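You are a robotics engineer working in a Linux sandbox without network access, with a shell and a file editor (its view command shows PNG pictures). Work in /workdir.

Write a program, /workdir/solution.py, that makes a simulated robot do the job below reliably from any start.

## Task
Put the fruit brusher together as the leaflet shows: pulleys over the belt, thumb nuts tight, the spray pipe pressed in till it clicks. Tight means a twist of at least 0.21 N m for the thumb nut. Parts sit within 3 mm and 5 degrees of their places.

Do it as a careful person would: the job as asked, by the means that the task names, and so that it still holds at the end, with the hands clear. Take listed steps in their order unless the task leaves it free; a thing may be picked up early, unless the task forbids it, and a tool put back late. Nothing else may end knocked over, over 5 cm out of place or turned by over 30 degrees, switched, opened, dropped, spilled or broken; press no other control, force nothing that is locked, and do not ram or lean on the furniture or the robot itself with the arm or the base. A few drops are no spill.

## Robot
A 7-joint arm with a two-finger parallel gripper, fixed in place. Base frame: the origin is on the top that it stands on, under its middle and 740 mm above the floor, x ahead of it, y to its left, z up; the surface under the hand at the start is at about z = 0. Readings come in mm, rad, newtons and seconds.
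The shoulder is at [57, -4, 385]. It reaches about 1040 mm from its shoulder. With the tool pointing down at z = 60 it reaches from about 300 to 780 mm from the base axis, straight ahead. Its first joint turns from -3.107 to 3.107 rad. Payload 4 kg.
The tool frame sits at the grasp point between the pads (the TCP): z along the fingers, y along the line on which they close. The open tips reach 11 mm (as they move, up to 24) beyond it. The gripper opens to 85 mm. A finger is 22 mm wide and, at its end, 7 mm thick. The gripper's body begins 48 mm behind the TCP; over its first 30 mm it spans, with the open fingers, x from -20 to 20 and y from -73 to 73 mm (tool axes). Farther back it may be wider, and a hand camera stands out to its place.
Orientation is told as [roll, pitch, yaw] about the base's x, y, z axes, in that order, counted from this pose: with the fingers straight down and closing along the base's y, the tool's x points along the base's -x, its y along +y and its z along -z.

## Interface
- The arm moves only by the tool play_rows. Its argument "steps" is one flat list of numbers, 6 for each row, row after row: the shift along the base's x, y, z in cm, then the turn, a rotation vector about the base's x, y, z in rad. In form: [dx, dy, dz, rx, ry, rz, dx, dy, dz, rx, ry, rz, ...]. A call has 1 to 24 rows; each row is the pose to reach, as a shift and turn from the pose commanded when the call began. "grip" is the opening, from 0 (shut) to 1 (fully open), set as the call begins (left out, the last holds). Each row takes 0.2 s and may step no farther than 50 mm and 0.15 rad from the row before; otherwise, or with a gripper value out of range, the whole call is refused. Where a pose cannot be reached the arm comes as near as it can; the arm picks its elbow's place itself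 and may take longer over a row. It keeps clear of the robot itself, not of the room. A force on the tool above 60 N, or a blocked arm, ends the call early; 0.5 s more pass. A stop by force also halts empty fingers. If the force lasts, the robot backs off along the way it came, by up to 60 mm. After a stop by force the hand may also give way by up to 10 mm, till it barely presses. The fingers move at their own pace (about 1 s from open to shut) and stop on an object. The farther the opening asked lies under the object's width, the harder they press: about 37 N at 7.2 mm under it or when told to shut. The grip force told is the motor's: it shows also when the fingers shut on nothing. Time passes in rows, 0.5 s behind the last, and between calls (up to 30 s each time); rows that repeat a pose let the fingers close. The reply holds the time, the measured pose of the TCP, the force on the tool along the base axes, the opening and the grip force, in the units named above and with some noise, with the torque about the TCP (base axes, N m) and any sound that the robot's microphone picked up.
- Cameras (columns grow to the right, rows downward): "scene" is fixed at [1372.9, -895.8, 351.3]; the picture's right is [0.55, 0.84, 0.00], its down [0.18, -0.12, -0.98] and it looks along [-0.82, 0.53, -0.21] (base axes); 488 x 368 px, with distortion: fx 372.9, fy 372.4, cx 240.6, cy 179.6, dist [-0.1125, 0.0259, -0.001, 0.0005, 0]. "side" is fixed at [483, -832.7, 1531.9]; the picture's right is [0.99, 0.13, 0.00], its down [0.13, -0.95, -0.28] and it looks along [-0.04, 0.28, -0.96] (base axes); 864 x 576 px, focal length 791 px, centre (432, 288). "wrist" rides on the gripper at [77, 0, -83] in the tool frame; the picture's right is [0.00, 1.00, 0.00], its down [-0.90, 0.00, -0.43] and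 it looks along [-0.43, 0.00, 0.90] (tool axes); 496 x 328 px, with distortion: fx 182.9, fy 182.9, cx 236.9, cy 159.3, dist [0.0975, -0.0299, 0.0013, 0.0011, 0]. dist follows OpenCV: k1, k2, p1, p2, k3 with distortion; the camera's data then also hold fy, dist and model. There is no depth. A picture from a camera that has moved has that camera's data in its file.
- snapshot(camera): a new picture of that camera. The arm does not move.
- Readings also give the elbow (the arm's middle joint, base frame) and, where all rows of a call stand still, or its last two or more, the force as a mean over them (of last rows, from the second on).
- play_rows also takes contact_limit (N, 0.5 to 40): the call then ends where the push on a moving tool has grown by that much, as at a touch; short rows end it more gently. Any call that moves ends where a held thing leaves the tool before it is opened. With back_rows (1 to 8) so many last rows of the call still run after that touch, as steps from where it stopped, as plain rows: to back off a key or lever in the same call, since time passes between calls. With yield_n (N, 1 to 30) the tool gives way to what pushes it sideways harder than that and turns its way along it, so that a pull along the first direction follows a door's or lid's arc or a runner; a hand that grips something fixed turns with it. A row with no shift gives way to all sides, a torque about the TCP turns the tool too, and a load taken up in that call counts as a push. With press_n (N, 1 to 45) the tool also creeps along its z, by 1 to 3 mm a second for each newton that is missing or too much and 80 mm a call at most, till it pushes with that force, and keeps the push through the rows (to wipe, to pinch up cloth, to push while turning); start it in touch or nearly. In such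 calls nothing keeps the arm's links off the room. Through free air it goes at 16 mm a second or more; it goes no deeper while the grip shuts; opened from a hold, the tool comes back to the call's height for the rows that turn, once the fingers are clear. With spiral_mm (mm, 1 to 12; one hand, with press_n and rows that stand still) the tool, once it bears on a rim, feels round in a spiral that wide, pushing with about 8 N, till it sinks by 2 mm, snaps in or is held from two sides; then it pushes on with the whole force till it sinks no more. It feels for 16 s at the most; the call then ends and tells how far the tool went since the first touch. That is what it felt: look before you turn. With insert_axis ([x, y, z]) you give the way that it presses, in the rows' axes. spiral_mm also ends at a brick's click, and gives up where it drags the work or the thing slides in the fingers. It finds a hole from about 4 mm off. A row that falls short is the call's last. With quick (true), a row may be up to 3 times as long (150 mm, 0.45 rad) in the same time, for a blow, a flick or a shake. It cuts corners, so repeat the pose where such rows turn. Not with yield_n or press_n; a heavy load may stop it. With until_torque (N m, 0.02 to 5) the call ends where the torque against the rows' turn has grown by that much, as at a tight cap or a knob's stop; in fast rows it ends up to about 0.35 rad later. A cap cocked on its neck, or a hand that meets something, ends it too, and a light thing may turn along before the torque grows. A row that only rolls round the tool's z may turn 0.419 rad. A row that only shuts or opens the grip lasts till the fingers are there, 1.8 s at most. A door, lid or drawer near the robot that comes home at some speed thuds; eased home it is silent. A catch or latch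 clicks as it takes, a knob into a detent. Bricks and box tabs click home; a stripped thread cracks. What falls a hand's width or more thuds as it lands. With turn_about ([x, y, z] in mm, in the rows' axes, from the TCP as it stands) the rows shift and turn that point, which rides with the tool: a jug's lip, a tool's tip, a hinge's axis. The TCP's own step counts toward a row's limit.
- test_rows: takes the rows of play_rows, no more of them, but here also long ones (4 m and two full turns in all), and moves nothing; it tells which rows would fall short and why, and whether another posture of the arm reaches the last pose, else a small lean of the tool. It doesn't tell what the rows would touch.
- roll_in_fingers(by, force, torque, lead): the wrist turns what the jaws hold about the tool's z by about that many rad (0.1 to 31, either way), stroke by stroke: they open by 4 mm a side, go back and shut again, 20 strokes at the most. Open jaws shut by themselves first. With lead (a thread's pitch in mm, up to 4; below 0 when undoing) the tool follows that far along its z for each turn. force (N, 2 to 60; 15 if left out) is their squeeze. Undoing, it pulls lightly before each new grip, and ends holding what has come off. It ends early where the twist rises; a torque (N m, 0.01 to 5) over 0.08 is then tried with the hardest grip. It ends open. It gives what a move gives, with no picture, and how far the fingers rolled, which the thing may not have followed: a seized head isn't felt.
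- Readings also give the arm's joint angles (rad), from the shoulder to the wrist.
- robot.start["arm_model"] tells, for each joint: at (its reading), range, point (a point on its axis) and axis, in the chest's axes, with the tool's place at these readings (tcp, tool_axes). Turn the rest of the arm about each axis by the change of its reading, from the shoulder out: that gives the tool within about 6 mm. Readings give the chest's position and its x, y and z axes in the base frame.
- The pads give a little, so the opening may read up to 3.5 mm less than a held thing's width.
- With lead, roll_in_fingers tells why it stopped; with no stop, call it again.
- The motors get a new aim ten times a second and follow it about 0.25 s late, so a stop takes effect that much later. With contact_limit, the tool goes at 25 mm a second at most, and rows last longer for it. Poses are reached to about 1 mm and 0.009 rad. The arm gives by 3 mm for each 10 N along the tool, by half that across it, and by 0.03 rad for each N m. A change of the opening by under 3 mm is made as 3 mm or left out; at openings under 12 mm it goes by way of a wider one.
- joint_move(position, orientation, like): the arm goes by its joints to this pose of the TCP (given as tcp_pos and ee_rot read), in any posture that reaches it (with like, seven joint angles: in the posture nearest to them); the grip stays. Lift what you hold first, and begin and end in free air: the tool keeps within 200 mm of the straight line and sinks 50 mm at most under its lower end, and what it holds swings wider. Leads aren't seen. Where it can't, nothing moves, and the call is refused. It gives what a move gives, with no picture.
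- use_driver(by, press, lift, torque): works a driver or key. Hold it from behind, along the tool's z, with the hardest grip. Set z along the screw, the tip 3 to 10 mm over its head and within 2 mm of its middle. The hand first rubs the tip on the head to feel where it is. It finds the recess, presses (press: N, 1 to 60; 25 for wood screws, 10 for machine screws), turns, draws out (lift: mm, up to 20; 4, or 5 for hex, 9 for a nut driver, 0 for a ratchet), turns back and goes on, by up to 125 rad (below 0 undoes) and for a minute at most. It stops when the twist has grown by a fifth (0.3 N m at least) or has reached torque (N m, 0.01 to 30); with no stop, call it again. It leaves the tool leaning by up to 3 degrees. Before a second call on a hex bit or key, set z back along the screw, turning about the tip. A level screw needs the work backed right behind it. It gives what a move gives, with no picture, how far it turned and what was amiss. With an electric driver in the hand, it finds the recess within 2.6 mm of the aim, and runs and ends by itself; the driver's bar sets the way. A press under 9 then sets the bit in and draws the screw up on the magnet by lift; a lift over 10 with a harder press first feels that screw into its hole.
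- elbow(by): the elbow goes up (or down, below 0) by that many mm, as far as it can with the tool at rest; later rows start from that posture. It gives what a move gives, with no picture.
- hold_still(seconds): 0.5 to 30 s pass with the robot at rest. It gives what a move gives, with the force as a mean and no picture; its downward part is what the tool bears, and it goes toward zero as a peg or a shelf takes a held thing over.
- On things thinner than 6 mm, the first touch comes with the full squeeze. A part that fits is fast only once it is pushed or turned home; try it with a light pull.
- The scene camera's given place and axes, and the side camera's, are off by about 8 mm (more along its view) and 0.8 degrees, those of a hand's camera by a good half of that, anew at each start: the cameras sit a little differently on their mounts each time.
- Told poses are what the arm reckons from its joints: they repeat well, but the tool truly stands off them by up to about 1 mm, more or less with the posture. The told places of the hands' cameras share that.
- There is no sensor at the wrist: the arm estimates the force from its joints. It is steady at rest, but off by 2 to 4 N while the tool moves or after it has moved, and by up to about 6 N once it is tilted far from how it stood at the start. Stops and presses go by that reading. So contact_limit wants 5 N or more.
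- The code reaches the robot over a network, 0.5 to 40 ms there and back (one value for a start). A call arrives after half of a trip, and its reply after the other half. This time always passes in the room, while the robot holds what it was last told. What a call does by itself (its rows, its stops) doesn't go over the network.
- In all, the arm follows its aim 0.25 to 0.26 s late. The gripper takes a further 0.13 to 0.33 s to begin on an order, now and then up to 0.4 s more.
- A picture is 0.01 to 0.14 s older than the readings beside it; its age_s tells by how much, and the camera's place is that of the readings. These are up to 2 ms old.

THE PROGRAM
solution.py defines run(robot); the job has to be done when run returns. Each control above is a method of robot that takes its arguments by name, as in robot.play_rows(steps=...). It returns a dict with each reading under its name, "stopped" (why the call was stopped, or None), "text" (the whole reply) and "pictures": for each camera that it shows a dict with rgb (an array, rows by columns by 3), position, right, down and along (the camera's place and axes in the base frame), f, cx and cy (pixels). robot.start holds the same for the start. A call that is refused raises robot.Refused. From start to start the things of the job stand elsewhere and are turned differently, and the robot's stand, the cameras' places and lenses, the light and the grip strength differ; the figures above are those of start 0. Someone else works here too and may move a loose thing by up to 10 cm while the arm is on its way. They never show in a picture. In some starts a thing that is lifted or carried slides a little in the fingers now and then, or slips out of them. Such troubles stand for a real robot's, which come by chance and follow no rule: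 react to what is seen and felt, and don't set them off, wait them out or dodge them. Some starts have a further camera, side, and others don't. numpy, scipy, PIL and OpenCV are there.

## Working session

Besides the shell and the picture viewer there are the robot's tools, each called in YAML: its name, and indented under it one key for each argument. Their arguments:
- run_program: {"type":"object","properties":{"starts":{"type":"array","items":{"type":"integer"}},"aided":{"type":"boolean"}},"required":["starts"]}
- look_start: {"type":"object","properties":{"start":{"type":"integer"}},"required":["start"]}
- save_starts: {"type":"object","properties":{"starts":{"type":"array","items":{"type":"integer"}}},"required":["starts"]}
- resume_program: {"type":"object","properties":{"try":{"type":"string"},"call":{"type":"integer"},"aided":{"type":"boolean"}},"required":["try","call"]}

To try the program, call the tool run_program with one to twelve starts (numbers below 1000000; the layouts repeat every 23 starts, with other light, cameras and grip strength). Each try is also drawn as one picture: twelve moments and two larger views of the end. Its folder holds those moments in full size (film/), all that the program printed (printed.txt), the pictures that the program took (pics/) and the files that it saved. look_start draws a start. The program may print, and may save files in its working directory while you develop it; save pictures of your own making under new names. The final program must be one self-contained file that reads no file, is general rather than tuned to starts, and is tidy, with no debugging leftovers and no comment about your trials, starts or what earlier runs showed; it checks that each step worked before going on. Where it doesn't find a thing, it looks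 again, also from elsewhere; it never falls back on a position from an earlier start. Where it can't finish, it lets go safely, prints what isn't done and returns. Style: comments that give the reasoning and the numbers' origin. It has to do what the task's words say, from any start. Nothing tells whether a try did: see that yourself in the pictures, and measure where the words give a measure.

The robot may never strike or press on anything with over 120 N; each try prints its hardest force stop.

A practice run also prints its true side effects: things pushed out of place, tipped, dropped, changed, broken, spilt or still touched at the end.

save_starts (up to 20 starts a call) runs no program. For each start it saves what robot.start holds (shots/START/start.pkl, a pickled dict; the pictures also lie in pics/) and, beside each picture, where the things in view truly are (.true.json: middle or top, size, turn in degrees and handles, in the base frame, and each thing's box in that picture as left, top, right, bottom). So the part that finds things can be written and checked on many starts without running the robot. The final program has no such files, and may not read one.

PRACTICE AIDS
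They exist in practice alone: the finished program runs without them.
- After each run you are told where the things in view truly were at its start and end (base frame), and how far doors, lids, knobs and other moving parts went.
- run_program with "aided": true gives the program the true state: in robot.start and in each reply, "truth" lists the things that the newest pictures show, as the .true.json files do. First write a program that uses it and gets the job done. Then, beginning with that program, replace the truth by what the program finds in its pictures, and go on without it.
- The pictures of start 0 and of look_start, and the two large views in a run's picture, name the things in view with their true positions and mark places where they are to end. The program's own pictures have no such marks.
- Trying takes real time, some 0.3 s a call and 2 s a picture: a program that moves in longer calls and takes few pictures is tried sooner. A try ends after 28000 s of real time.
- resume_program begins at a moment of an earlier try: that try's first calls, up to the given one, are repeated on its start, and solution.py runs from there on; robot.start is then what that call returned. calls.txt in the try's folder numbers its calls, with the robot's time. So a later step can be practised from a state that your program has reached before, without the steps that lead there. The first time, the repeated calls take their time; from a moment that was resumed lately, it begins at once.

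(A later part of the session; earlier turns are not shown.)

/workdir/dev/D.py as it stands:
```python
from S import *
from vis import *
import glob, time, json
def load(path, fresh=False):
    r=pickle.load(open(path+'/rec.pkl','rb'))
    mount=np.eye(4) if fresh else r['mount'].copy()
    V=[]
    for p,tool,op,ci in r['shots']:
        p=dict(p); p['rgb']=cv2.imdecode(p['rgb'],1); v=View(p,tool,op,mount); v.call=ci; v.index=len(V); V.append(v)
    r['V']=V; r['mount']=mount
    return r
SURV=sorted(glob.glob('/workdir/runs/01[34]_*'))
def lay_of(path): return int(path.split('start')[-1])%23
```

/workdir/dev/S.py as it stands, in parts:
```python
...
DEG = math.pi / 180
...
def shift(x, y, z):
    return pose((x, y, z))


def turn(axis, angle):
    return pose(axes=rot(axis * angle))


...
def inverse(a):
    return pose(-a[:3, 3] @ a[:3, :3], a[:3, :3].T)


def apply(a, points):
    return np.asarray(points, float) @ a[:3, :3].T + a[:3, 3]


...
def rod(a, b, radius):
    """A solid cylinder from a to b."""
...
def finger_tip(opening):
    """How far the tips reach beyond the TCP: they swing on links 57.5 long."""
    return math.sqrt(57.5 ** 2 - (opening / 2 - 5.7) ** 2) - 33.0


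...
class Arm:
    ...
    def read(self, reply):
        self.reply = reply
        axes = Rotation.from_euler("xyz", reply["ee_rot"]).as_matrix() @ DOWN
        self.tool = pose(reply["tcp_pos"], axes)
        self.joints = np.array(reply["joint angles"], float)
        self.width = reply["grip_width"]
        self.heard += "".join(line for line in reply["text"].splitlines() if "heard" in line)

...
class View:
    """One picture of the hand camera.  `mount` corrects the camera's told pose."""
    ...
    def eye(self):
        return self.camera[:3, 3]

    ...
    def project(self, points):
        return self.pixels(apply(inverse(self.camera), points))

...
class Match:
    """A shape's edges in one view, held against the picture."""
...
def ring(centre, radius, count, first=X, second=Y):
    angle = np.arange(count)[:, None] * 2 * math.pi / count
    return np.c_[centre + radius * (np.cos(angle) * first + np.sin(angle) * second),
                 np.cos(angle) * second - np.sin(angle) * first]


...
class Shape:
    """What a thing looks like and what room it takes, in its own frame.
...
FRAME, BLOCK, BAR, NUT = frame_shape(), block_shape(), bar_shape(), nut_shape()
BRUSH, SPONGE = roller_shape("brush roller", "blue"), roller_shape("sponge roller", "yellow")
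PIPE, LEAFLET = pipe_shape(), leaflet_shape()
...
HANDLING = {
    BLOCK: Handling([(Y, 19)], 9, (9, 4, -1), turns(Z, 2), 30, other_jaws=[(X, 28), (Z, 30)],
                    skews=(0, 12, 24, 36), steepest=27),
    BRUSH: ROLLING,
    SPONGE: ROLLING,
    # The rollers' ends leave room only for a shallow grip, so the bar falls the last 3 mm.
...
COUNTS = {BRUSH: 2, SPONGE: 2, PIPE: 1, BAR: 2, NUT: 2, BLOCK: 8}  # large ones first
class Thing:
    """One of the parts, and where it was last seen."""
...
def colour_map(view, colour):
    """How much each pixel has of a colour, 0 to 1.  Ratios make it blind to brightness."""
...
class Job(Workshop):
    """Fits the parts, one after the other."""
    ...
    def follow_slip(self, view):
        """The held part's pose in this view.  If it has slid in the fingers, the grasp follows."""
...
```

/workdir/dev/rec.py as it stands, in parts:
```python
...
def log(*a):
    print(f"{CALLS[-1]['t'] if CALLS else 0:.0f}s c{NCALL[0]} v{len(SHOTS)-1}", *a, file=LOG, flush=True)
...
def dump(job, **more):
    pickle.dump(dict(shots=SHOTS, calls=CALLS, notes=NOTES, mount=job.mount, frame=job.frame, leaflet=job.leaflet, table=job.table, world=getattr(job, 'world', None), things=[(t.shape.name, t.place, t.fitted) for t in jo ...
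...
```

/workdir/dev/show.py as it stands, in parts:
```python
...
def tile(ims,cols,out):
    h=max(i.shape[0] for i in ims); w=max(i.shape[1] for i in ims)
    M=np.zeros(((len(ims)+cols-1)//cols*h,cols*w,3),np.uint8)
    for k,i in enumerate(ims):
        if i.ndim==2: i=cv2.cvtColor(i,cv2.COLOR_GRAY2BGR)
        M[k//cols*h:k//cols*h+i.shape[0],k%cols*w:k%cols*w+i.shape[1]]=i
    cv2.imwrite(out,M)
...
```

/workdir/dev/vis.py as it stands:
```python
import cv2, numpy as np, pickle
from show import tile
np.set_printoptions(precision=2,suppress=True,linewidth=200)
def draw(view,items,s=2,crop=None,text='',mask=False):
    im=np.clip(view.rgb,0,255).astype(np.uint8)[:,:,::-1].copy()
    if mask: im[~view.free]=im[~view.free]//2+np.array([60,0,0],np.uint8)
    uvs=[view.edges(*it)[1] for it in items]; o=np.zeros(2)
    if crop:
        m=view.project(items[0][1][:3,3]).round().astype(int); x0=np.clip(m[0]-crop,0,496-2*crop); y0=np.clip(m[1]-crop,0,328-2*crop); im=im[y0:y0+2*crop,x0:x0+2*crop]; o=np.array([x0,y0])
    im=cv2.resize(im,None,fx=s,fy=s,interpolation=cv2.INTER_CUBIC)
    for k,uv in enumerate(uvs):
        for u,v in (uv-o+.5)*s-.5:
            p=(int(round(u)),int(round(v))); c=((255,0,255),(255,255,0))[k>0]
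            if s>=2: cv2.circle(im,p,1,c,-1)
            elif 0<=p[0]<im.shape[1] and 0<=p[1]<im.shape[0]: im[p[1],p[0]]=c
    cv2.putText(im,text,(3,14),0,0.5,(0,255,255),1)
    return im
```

View /workdir/v/a.png

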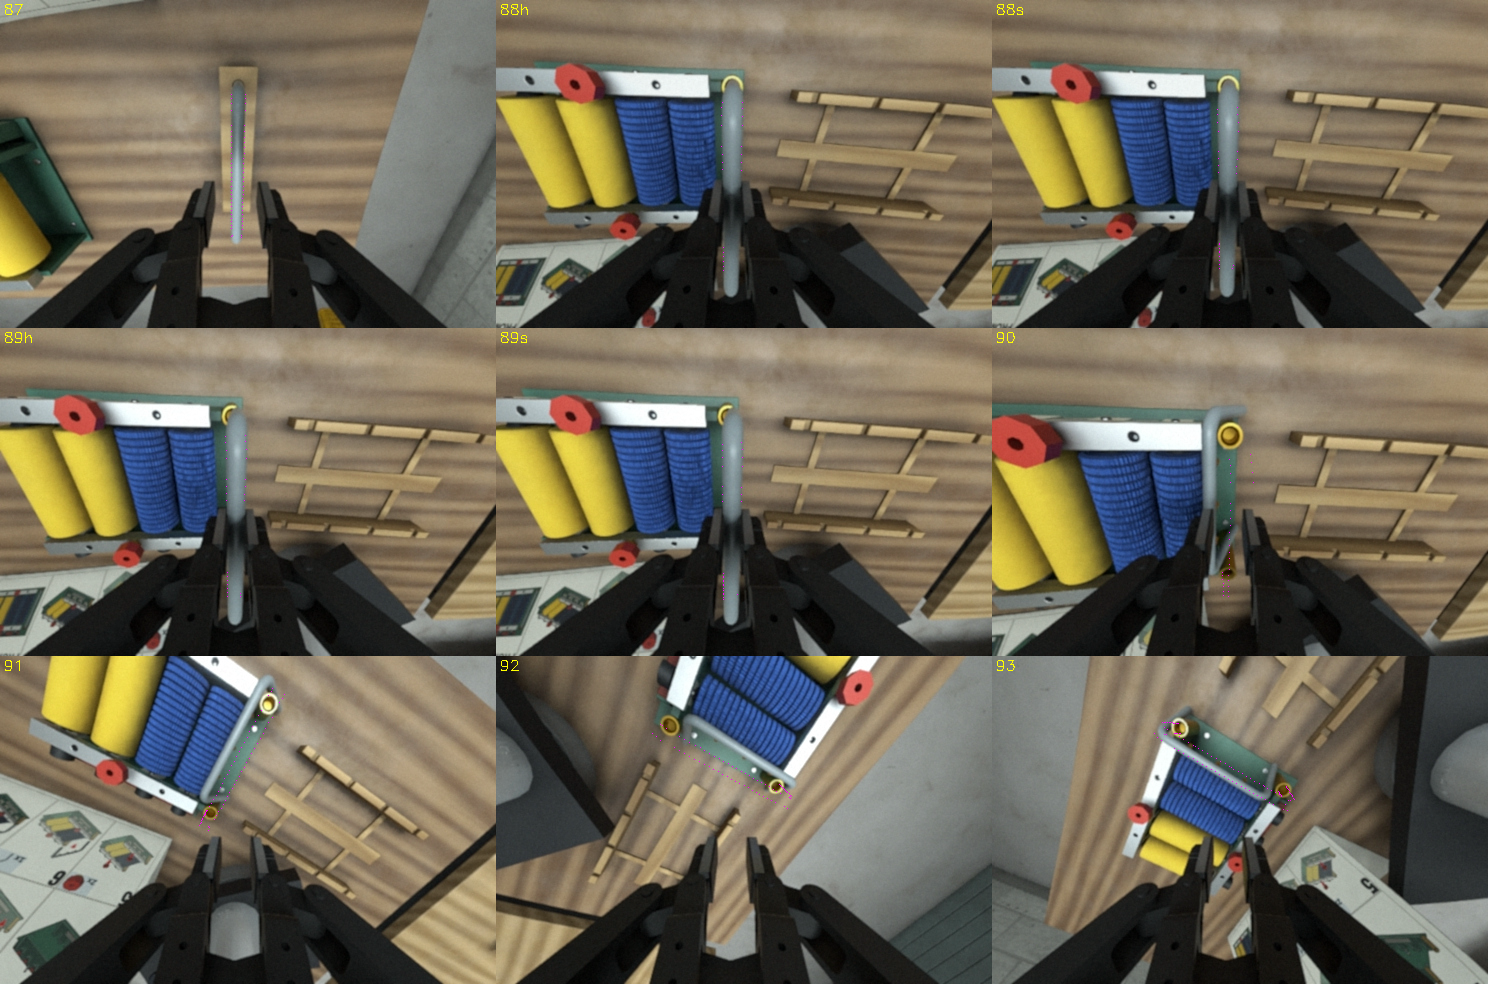

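```bash
cd /workdir/runs; for d in 017_* 018_*; do grep -A14 "PLAN spray" $d/log.txt | grep "PLAN\|held\|insert\|spiral\|press" | sed -e 's/^[0-9]*s c[0-9]* //' -e 's/PLAN spray pipe at .*lean/'$d' lean/' -e 's/w12.*//' -e 's/  */ /g' -e 's/v[0-9]* insert/ins/' -e 's/v[0-9]* press \([0-9]*\).*/p\1/' -e 's/\] \[.*/]/' | tr '\n' ' ' | cut -c1-260; echo; done | grep .
```

```text
v70 017_start10 lean 41>41  v72 held 0.93 [-0.4 0.2 0.4 -0. -0.3 -0.2] slid 0.95 [-0.7 1.2 1.6 -0.6 -0.4 -0.2]  ins 0 [-0.2 0.2 1.6] p15 p21 p27 
v71 017_start11 lean 30>30  v73 held 0.82 [ 0.4 0.4 0.1 0.1 0. -0. ] slid 0.88 [0.6 0.6 0.6 0. 1.2 0. ]  ins 0 [ 0.1 -0.4 1.8] p15 p21 
v73 017_start13 lean 10>10  v75 held 0.93 [-0.1 0. -0.1 -0.1 0. -0.1] slid 0.97 [-0.3 -7.5 -1.2 0.6 1.8 -0.2]  ins 0 [ 0.6 -0.2 20. ] v75 STOP stopped in row 4: it sank and bears again, or is held from two sides; the commanded pose is now the measured o [ 325.
v82 017_start17 lean 20>20  v84 held 0.79 [ 0.3 -0.5 0.6 0. -0.3 0.1] slid 0.86 [ 0.8 -1.7 1.9 0.8 0. -0.3]  ins 0 [-0.5 0.3 2.7] p15 p21 
v67 017_start3 lean 20>20  v69 held 0.80 [ 0.6 -0.1 0.1 0.2 -0.3 -0.1] slid 0.69 [-1. -2.5 -3.5 6.2 2.4 -2.5]  ins 0 [0.1 0.3 3.4] p15 p21 
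v72 017_start4 lean 18>18  v74 held 0.79 [ 0.2 1. 0.5 0.4 -0.1 -0.1] slid 0.89 [ 0.7 0.9 2.5 1.9 0.4 -0.4] SLID ins 0 [-0.1 0.2 3.7] p15 p21 
v78 017_start7 lean 33>33  v80 held 0.88 [ 0.4 -0.7 -0.2 -0.1 0.2 -0.2] slid 0.90 [ 0.7 -1. 0.4 0.1 0.3 -0.2]  ins 0 [-0.2 -0.4 0.5] p15 p21 
v66 017_start8 lean 20>20  v68 held 0.93 [-0.4 0.1 0.1 0.3 0.5 -0.4] slid 0.70 [-2.7 -0.2 -7.7 8.4 -0.7 -3. ]  ins 0 [-0.1 0.3 1.4] p15 p21 p27 
v80 018_start230 lean 20>20  v82 held 0.90 [-0.2 1.1 0.1 0.2 0.5 -0. ] slid 0.89 [-0.5 1.5 -0.6 0. 1.6 0.1]  ins 0 [ 0.3 -0.1 0.8] p15 p21 p27 
v72 018_start231 lean 33>33  v74 held 0.94 [ 0.3 -0.2 0.2 -0. 0.3 -0.2] slid 0.94 [ 0.6 -0.4 0.5 -0. 0.4 -0.2]  ins 0 [0.1 0.1 1.4] p15 p21 
v83 018_start232 lean 20>20  v85 held 0.84 [0.1 0.1 0.1 0.1 0.7 0.2] slid 0.87 [ 0.3 0.3 0.6 -1.2 1.7 0.7]  ins 0 [0.4 0.2 1.3] p15 p21 p27 
v73 018_start235 lean 10>10  v75 held 0.56 [-0. -0.2 -0.1 -0.1 -0.3 0. ] slid 0.64 [ -2.5 -2. -10.7 5.5 1.2 -1.1]  ins 0 [ 0.9 -0.7 4. ] p15 p21 p27 
v70 018_start236 lean 10>10  v72 held 0.89 [ 0.1 -0.3 -0.1 -0.1 -0.1 0. ] slid 0.95 [-0.2 -2.1 -1. 0.2 -0.1 -0.1]  ins 0 [ 0.6 -0.2 2.4] p15 
v88 018_start244 lean 25>25  v90 held 0.91 [ 0.2 0.2 0.2 0.4 0.3 -0.1] slid 0.93 [ 0.6 -0.1 1.6 1.2 0.8 -0.3]  ins 0 [ 0.8 -0.1 1.3] p15 p21 p27 
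v80 018_start245 lean 33>33  v82 held 0.93 [ 0.6 1.1 0.1 0.1 0.5 -0.1] slid 0.89 [ 0.4 1.3 -0.2 0.1 0.5 -0. ]  ins 0 [0.1 0.1 1.9] p15 p21 
v66 018_start246 lean 10>10  v68 held 0.88 [ 0. -0.2 -0.1 0.1 0.8 -0. ] slid 0.96 [-0.1 0.9 -0.5 -0.9 2.8 0.1]  ins 0 [ 0.3 -0. 1.8] p15 p21 p27 
v72 018_start249 lean 20>20  v74 held 0.89 [ 0.4 0.1 0. 0.4 0.1 -0.1] slid 0.92 [ 0. -0.6 -0.6 2.4 0.7 -1. ]  ins 0 [ 0.5 -0.6 1.8] p15 p21 
v83 018_start251 lean 20>20  v85 held 0.88 [ 0.3 0.3 0. 0.1 -0.4 -0.1] slid 0.92 [-0.9 -1.7 -2.7 -6.1 0.9 2.3]  ins 0 [ 0.1 -0.1 1.3] p15 p21 p27 
v86 018_start252 lean 0>0  v88 held 0.56 [-0.3 0.1 -0.1 0.1 -0.6 -0. ] slid 0.87 [ 0. 4.5 -6. -2.2 -2.9 -0.3] SLID v89 held 0.83 [-0. -0.1 -0.1 0. -0.7 -0.1] slid 0.89 [-0.2 3.5 5. 1.5 -0.6 -0.1]  ins 0 [ 0.5 0.1 14.2] v89 STOP stopped in row 4: it sank and be
```

```bash
cd /workdir/dev; cat > g7.py <<'E'
from D import *
import sys
SH={s.name:s for s in list(COUNTS)+[FRAME]}
ims=[]
for a in sys.argv[1:]:
    run,i=a.split(':'); r=load('/workdir/runs/'+run); kinds={'h':('held',),'s':('slid',)}.get(i[-1],('relocate','inspect')); i=int(i.rstrip('hs'))
    its=[(SH[n],p) for k,j,n,p,sh in r['notes'] if j==i and k in kinds]
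    ims.append(draw(r['V'][i],its,2,text='')[60:,240:760])
tile(ims,3,'../v/a.png')
E
python g7.py 017_start10:72h 018_start231:74h 018_start251:85h 017_start11:73h 018_start235:75h 017_start13:75h
```

```text
(no output)
```

View /workdir/v/a.png

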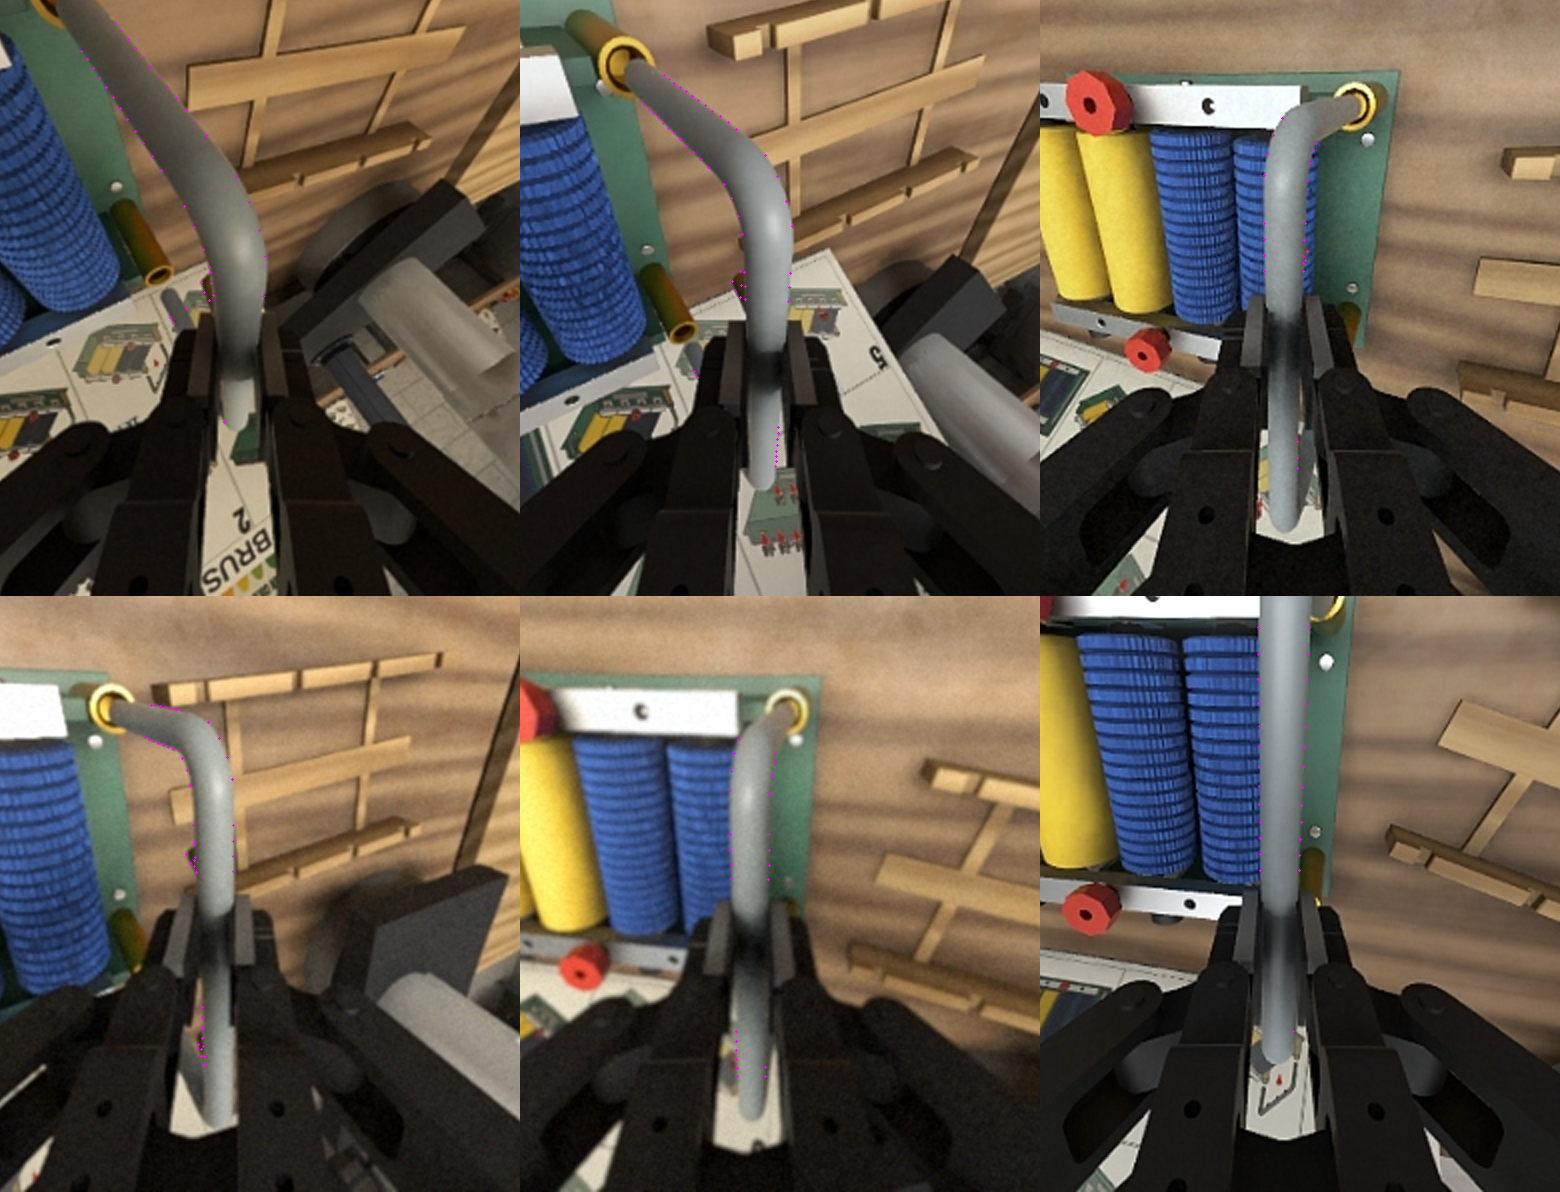

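```bash
cd /workdir/dev; cat > h0.py <<'E'
# collect held views whose insertion went straight in
from D import *
out=[]
for p in sorted(glob.glob('/workdir/runs/01[789]_*')+glob.glob('/workdir/runs/02*')):
    r=load(p); L=open(p+'/log.txt').read().splitlines(); held=[(k,l) for k,l in enumerate(L) if '  held' in l]
    H=[n for n in r['notes'] if n[0]=='held']; Sl=[n for n in r['notes'] if n[0]=='slid']
    for (k,l),h,s in zip(held,H,Sl):
        if 'SLID' in l or h[4]<0.5 or len(L)<k+3 or 'insert 0' not in L[k+2]: continue
        z=float(L[k+2].split('[')[1].split(']')[0].split()[2])
        if z>4.1: continue
        pic,tool,op,_=r['shots'][h[1]]
        out.append((p[-12:],h[1],h[2],h[3],pic,tool,op,r['mount']))
pickle.dump(out,open('held.pkl','wb')); import collections; print(collections.Counter(o[2] for o in out))
E
cat > h1.py <<'E'
from D import *
import S, sys
SH={s.name:s for s in COUNTS}
KEY={BLOCK:[(-12,0,0),(12,0,0)],BRUSH:[(0,-85,0),(0,85,0)],SPONGE:[(0,-85,0),(0,85,0)],BAR:[(-58,0,0),(58,0,0),(0,0,0)],NUT:[(0,0,0)],PIPE:[(0,-85,-96),(0,85,-96)]}
class G: pass
S.note=lambda *a:None
rng=np.random.default_rng(1); name=sys.argv[1]; N=int(sys.argv[2]); reps=int(sys.argv[3]); E=[]; t=time.time()
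for run,i,n,true,pic,tool,op,mount in [o for o in pickle.load(open('held.pkl','rb')) if o[2].startswith(name)][:N]:
    pic=dict(pic); pic['rgb']=cv2.imdecode(pic['rgb'],1); v=View(pic,tool,op,mount); sh=SH[n]; w=HANDLING[sh].jaws[0][1]
    pads=tool@shift(0,0,finger_tip(w)-8); es=[]
    for k in range(reps):
        d=shift(rng.uniform(-4,4),0,rng.uniform(-5,1))@turn(Y,rng.uniform(-8,8)*DEG) if k else np.eye(4)
        exp=pads@d@inverse(pads)@true
        j=Job.__new__(Job); g=G(); g.thing=Thing(sh,exp); g.grip=inverse(exp)@tool; g.width=w; j.held=g
        got=j.follow_slip(v); e=apply(got,KEY[sh])-apply(true,KEY[sh]); es.append((np.linalg.norm(e[:,:2],axis=1).max(),np.abs(e[:,2]).max()))
    es=np.array(es); E.append(es); gz=(inverse(true)@tool)[:3,2]
    if len(sys.argv)>4: print(run,i,gz.round(2),(inverse(true)@tool)[:3,3].round(),es[:,0].round(1),es[:,1].round(1))
E=np.array(E); f=E[:,1:].reshape(-1,2)
print(name,len(E),'no slide: xy>1',int((E[:,0,0]>1).sum()),'| slide: xy>1.5 %.2f xy>3 %.2f z>3 %.2f'%((f[:,0]>1.5).mean(),(f[:,0]>3).mean(),(f[:,1]>3).mean()),'%.1fs'%((time.time()-t)/len(E)/reps))
E
python h0.py; (for n in bear brush sponge; do python h1.py $n 25 4; done > m0.txt &) ; for n in clamp thumb; do python h1.py $n 25 4; done; python h1.py spray 25 5 v; cat m0.txt
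```

```text
Counter({'bearing block': 154, 'brush roller': 44, 'sponge roller': 41, 'thumb nut': 34, 'clamp bar': 28, 'spray pipe': 16})
clamp 25 no slide: xy>1 0 | slide: xy>1.5 0.01 xy>3 0.00 z>3 0.00 0.0s
thumb 25 no slide: xy>1 1 | slide: xy>1.5 0.15 xy>3 0.04 z>3 0.03 0.0s
/017_start10 72 [ 0.43 -0.5  -0.75] [-7. 31. 12.] [0.2 0.2 1.  2.  0.2] [0.2 0.8 3.9 1.1 0.8]
/017_start11 73 [-0.5  -0.   -0.87] [  8. -23.  15.] [0.6 5.4 2.6 2.1 0.3] [0.2 4.7 6.5 0.6 0.5]
/017_start17 84 [-0.35 -0.   -0.94] [  6. -23.  15.] [0.4 1.9 1.2 4.3 1.9] [0.9 2.8 2.9 6.8 2.8]
s/017_start3 69 [-0.35 -0.   -0.94] [  5. -23.  16.] [ 1.   2.3  2.3 10.2  7. ] [ 0.3  1.8  1.6 12.5  8.3]
s/017_start7 80 [-0.48  0.26 -0.84] [  8. -27.  14.] [0.3 3.1 1.3 1.2 0.7] [0.2 3.6 2.6 2.8 0.6]
s/017_start8 68 [-0.33 -0.01 -0.94] [ 6. 23. 16.] [0.4 7.5 6.1 5.9 6.2] [0.2 5.4 6.8 5.8 7.4]
018_start230 82 [-0.33 -0.   -0.94] [  6. -24.  16.] [ 1.4  2.7  2.   2.7 10.2] [0.1 1.1 0.6 3.1 8.6]
018_start231 74 [-0.48  0.26 -0.84] [  8. -27.  14.] [0.2 0.9 3.1 2.3 0.8] [0.4 2.1 5.3 5.1 1.8]
018_start232 85 [-0.33 -0.   -0.94] [  5. -23.  16.] [0.9 5.9 2.1 2.5 9.4] [ 0.1  4.4  3.1  4.7 10.4]
018_start235 75 [-0.18  0.   -0.98] [ 3. 23. 17.] [0.3 7.  7.4 6.4 2.4] [ 0.3  8.2 10.9  9.5  2.3]
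018_start236 72 [-0.17  0.   -0.98] [  3. -23.  17.] [0.3 6.1 4.4 8.3 0.8] [0.2 5.7 4.3 7.2 3.8]
018_start244 90 [-0.33  0.25 -0.91] [  5. -28.  15.] [0.3 1.4 1.5 1.  0.8] [0.6 3.6 3.4 2.1 1.3]
018_start245 82 [-0.48  0.26 -0.84] [  8. -28.  14.] [0.5 3.4 0.7 0.9 1.1] [0.3 3.4 1.1 1.2 1.2]
018_start246 68 [-0.16 -0.   -0.99] [  3. -23.  17.] [0.9 4.6 4.6 1.2 7.1] [0.1 2.5 1.9 1.  6.1]
018_start249 74 [-0.34 -0.01 -0.94] [ 5. 23. 16.] [ 0.4  5.9  3.7 14.2  3. ] [ 0.4  7.   3.1 15.6  3.1]
018_start251 85 [-0.35 -0.   -0.94] [ 6. 23. 16.] [1.4 7.5 4.6 5.1 4.1] [ 0.3 10.6 10.   5.1  3.3]
spray 16 no slide: xy>1 3 | slide: xy>1.5 0.72 xy>3 0.48 z>3 0.59 0.1s
bear 25 no slide: xy>1 0 | slide: xy>1.5 0.13 xy>3 0.00 z>3 0.05 0.0s
brush 25 no slide: xy>1 0 | slide: xy>1.5 0.69 xy>3 0.51 z>3 0.53 0.1s
```

```bash
cd /workdir/dev; cat m0.txt | tail -1; cat > h2.py <<'E'
from D import *
import sys
ims=[]
for run,i,n,true,pic,tool,op,mount in [o for o in pickle.load(open('held.pkl','rb')) if o[2].startswith('spray')]:
    if run[-3:] not in ('t10','t11','231','244','245','230','232','249','251'): continue
    pic=dict(pic); pic['rgb']=cv2.imdecode(pic['rgb'],1); v=View(pic,tool,op,mount)
    s=np.sign(apply(inverse(true),v.eye)[1]); c=v.project(apply(true,(0,s*85,-80))).round().astype(int); c=np.clip(c,30,[466,298]); o=c-30
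    im=cv2.resize(v.rgb[o[1]:o[1]+60,o[0]:o[0]+60,::-1].astype(np.uint8),None,fx=7,fy=7,interpolation=cv2.INTER_CUBIC)
    for z,col in((-96,(255,0,255)),(-74,(255,255,0))):
        for u in (v.project(apply(true,ring((0,s*85,z),6,12)[:,:3]))-o+.5)*7-.5: cv2.circle(im,tuple(u.round().astype(int).tolist()),1,col,-1)
    ims.append(im)
tile(ims,3,'../v/a.png')
E
python h2.py
```

```text
sponge 25 no slide: xy>1 1 | slide: xy>1.5 0.19 xy>3 0.11 z>3 0.15 0.1s
```

View /workdir/v/a.png

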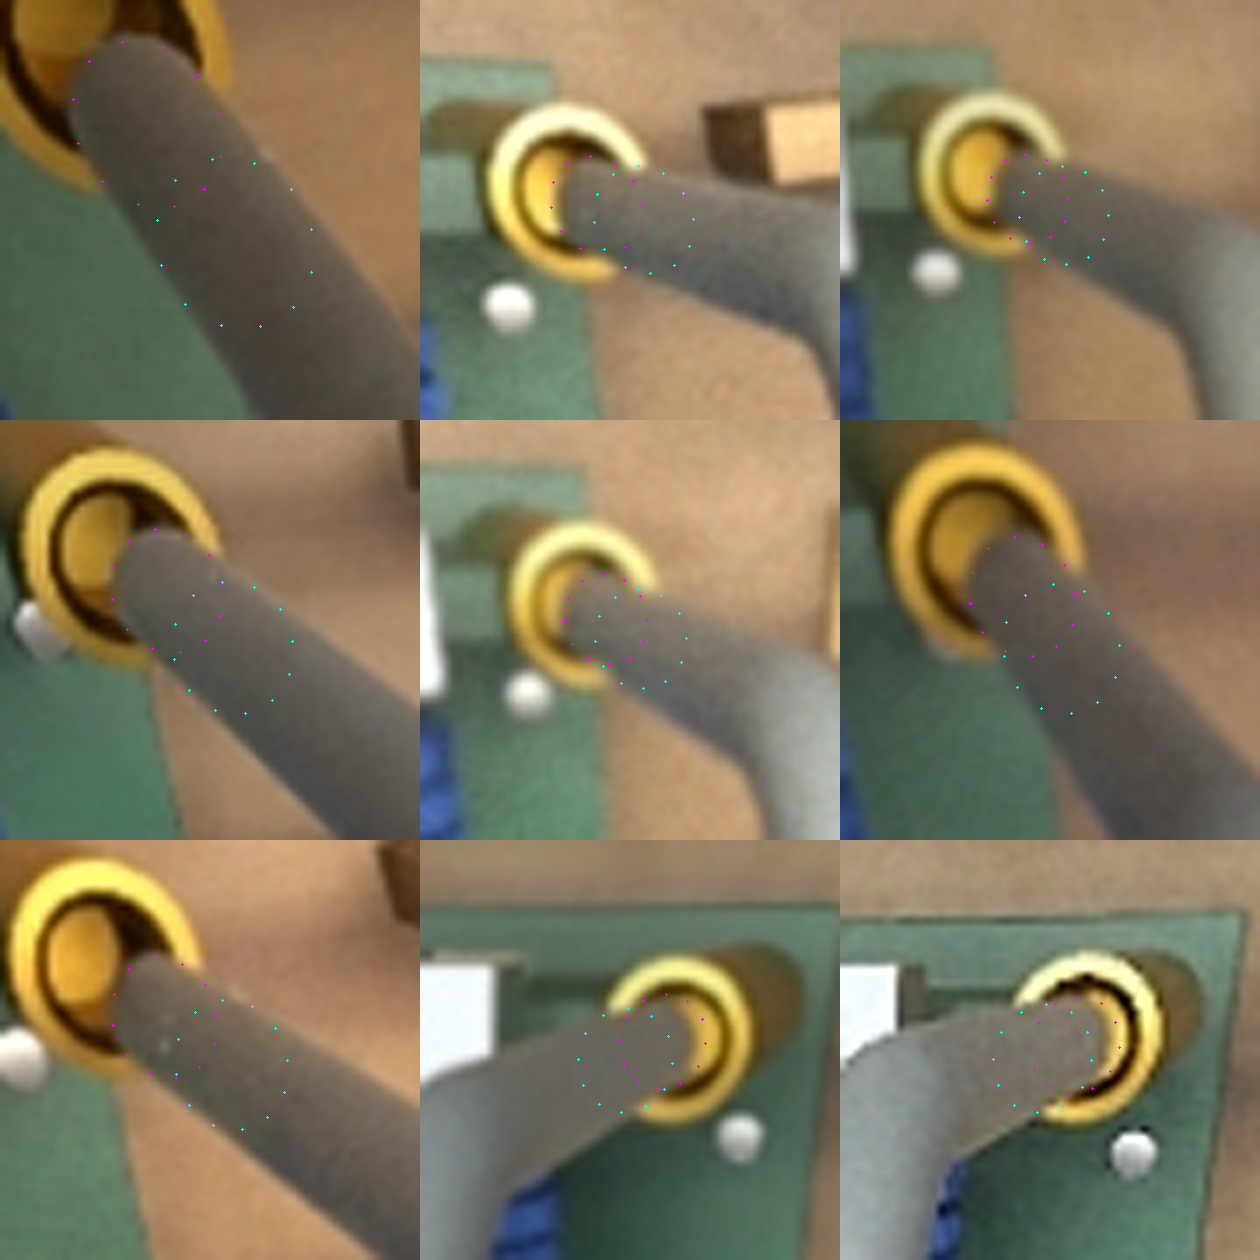

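```bash
cd /workdir/dev; cat > h3.py <<'E'
from D import *
import S, sys, copy
SH={s.name:s for s in COUNTS}
KEY={BLOCK:[(-12,0,0),(12,0,0)],BRUSH:[(0,-85,0),(0,85,0)],SPONGE:[(0,-85,0),(0,85,0)],BAR:[(-58,0,0),(58,0,0),(0,0,0)],NUT:[(0,0,0)],PIPE:[(0,-85,-96),(0,85,-96)]}
def cases(name,N,reps):
  rng=np.random.default_rng(1)
  for run,i,n,true,pic,tool,op,mount in [o for o in pickle.load(open('held.pkl','rb')) if o[2].startswith(name)][:N]:
    pic=dict(pic); pic['rgb']=cv2.imdecode(pic['rgb'],1); v=View(pic,tool,op,mount); sh=SH[n]; w=HANDLING[sh].jaws[0][1]
    pads=tool@shift(0,0,finger_tip(w)-8)
    yield run,i,v,sh,pads,true,[pads@(shift(rng.uniform(-4,4),0,rng.uniform(-5,1))@turn(Y,rng.uniform(-8,8)*DEG) if k else np.eye(4))@inverse(pads)@true for k in range(reps)]
def err(sh,a,b):
    e=apply(a,KEY[sh])-apply(b,KEY[sh]); return np.linalg.norm(e[:,:2],axis=1).max(),np.abs(e[:,2]).max()
def flat(v,colour):
    m=colour_map(v,colour)[...,None]; m=cv2.morphologyEx(m,cv2.MORPH_CLOSE,np.ones((5,5)))[...,None]; w=copy.copy(v); w.__dict__.pop('gradients',None)
    w.rgb=(v.rgb*(1-m)+m*np.array([30,60,170])).astype(np.float32); return w
if __name__=='__main__':
    ims=[]
    for run,i,v,sh,pads,true,exps in cases('brush',9,1):
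        ims.append(draw(flat(v,'blue'),[(sh,true)],2)[:500,270:690])
    tile(ims[:8],4,'../v/a.png')
E
python h3.py
```

```text
(no output)
```

View /workdir/v/a.png

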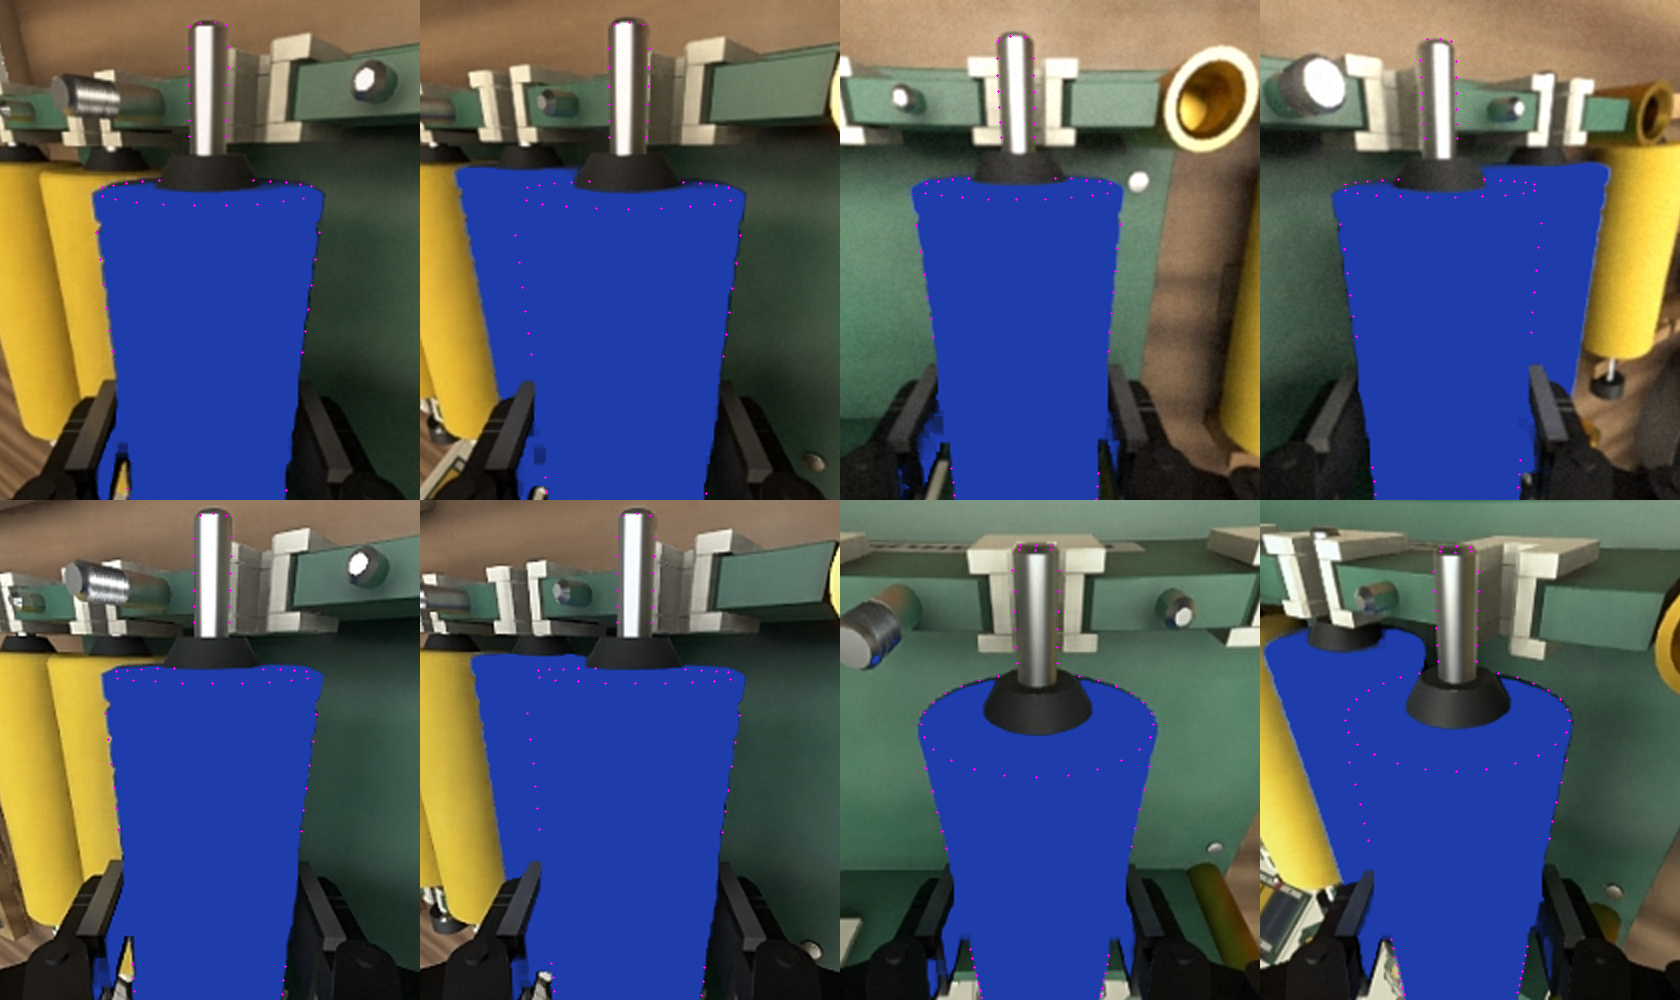

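```bash
cd /workdir/dev; cat > h4.py <<'E'
from h3 import *
C=[(v,true) for n in('brush','sponge') for run,i,v,sh,pads,true,exps in cases(n,40,1)]
def test(edges):
    s=Shape('x',[rod(Y*-67.3,Y*67.3,26),rod(Y*-96,Y*102,4),rod(Y*-73,Y*73,7),rod(Y*102,Y*116,13)],edges)
    M=[Match(v,s,t,None,2) for v,t in C]; return sum(np.exp(-m.offset**2/.72).sum() for m in M)/sum(m.count for m in M)
for name,ys,rs in (('hubtop',np.arange(73,75.6,.5),np.arange(6.5,9.1,.5)),('base',np.arange(66.5,68.6,.5),np.arange(10.5,13.1,.5)),('junction',np.arange(73,75.6,.5),[4]),('tip',np.arange(94.5,97.1,.5),[3,3.5,4])):
    R=[(round(test([ring(Y*y*s,r,16,X,Z) for s in((-1,1) if name!='tip' else (-1,))]),2),y,r) for y in ys for r in rs]
    print(name,[tuple(map(float,r)) for r in sorted(R)[::-1][:5]])
print(np.unique([np.sign(apply(inverse(t),v.eye)[1]) for v,t in C],return_counts=True))
C=[(v,true) for run,i,v,sh,pads,true,exps in cases('spray',40,1)]
def test(z,r):
    s=Shape('x',[rod((0,y,-16),(0,y,z),6) for y in(-85,85)]+[rod((0,-70,0),(0,70,0),6)],[ring((0,y,z),r,24) for y in(-85,85)])
    M=[Match(v,s,t,None,2) for v,t in C]; return sum(np.exp(-m.offset**2/.72).sum() for m in M)/sum(m.count for m in M)
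print([tuple(map(float,r)) for r in sorted([(round(test(z,r),2),z,r) for z in range(-99,-90) for r in(5,5.5,5.8,6)])[::-1][:8]])
E
python h4.py
```

```text
hubtop [(0.33, 74.0, 8.5), (0.33, 74.0, 8.0), (0.32, 73.5, 6.5), (0.31, 74.0, 9.0), (0.31, 74.0, 7.5)]
base [(0.4, 67.5, 12.5), (0.38, 67.5, 13.0), (0.38, 67.5, 12.0), (0.37, 67.0, 10.5), (0.35, 67.5, 11.5)]
junction [(0.47, 73.5, 4.0), (0.29, 75.0, 4.0), (0.29, 74.0, 4.0), (0.24, 74.5, 4.0), (0.18, 75.5, 4.0)]
tip [(0.41, 95.5, 4.0), (nan, 95.5, 3.5), (nan, 95.5, 3.0), (0.39, 95.0, 4.0), (0.24, 97.0, 3.0)]
(array([-1.]), array([80]))
[(0.98, -95.0, 5.0), (0.63, -94.0, 5.0), (0.57, -96.0, 5.0), (0.54, -99.0, 5.5), (0.5, -98.0, 6.0), (0.49, -94.0, 5.5), (0.49, -98.0, 5.8), (0.49, -98.0, 5.5)]/workdir/dev/h4.py:5: RuntimeWarning: invalid value encountered in scalar divide
  M=[Match(v,s,t,None,2) for v,t in C]; return sum(np.exp(-m.offset**2/.72).sum() for m in M)/sum(m.count for m in M)
```

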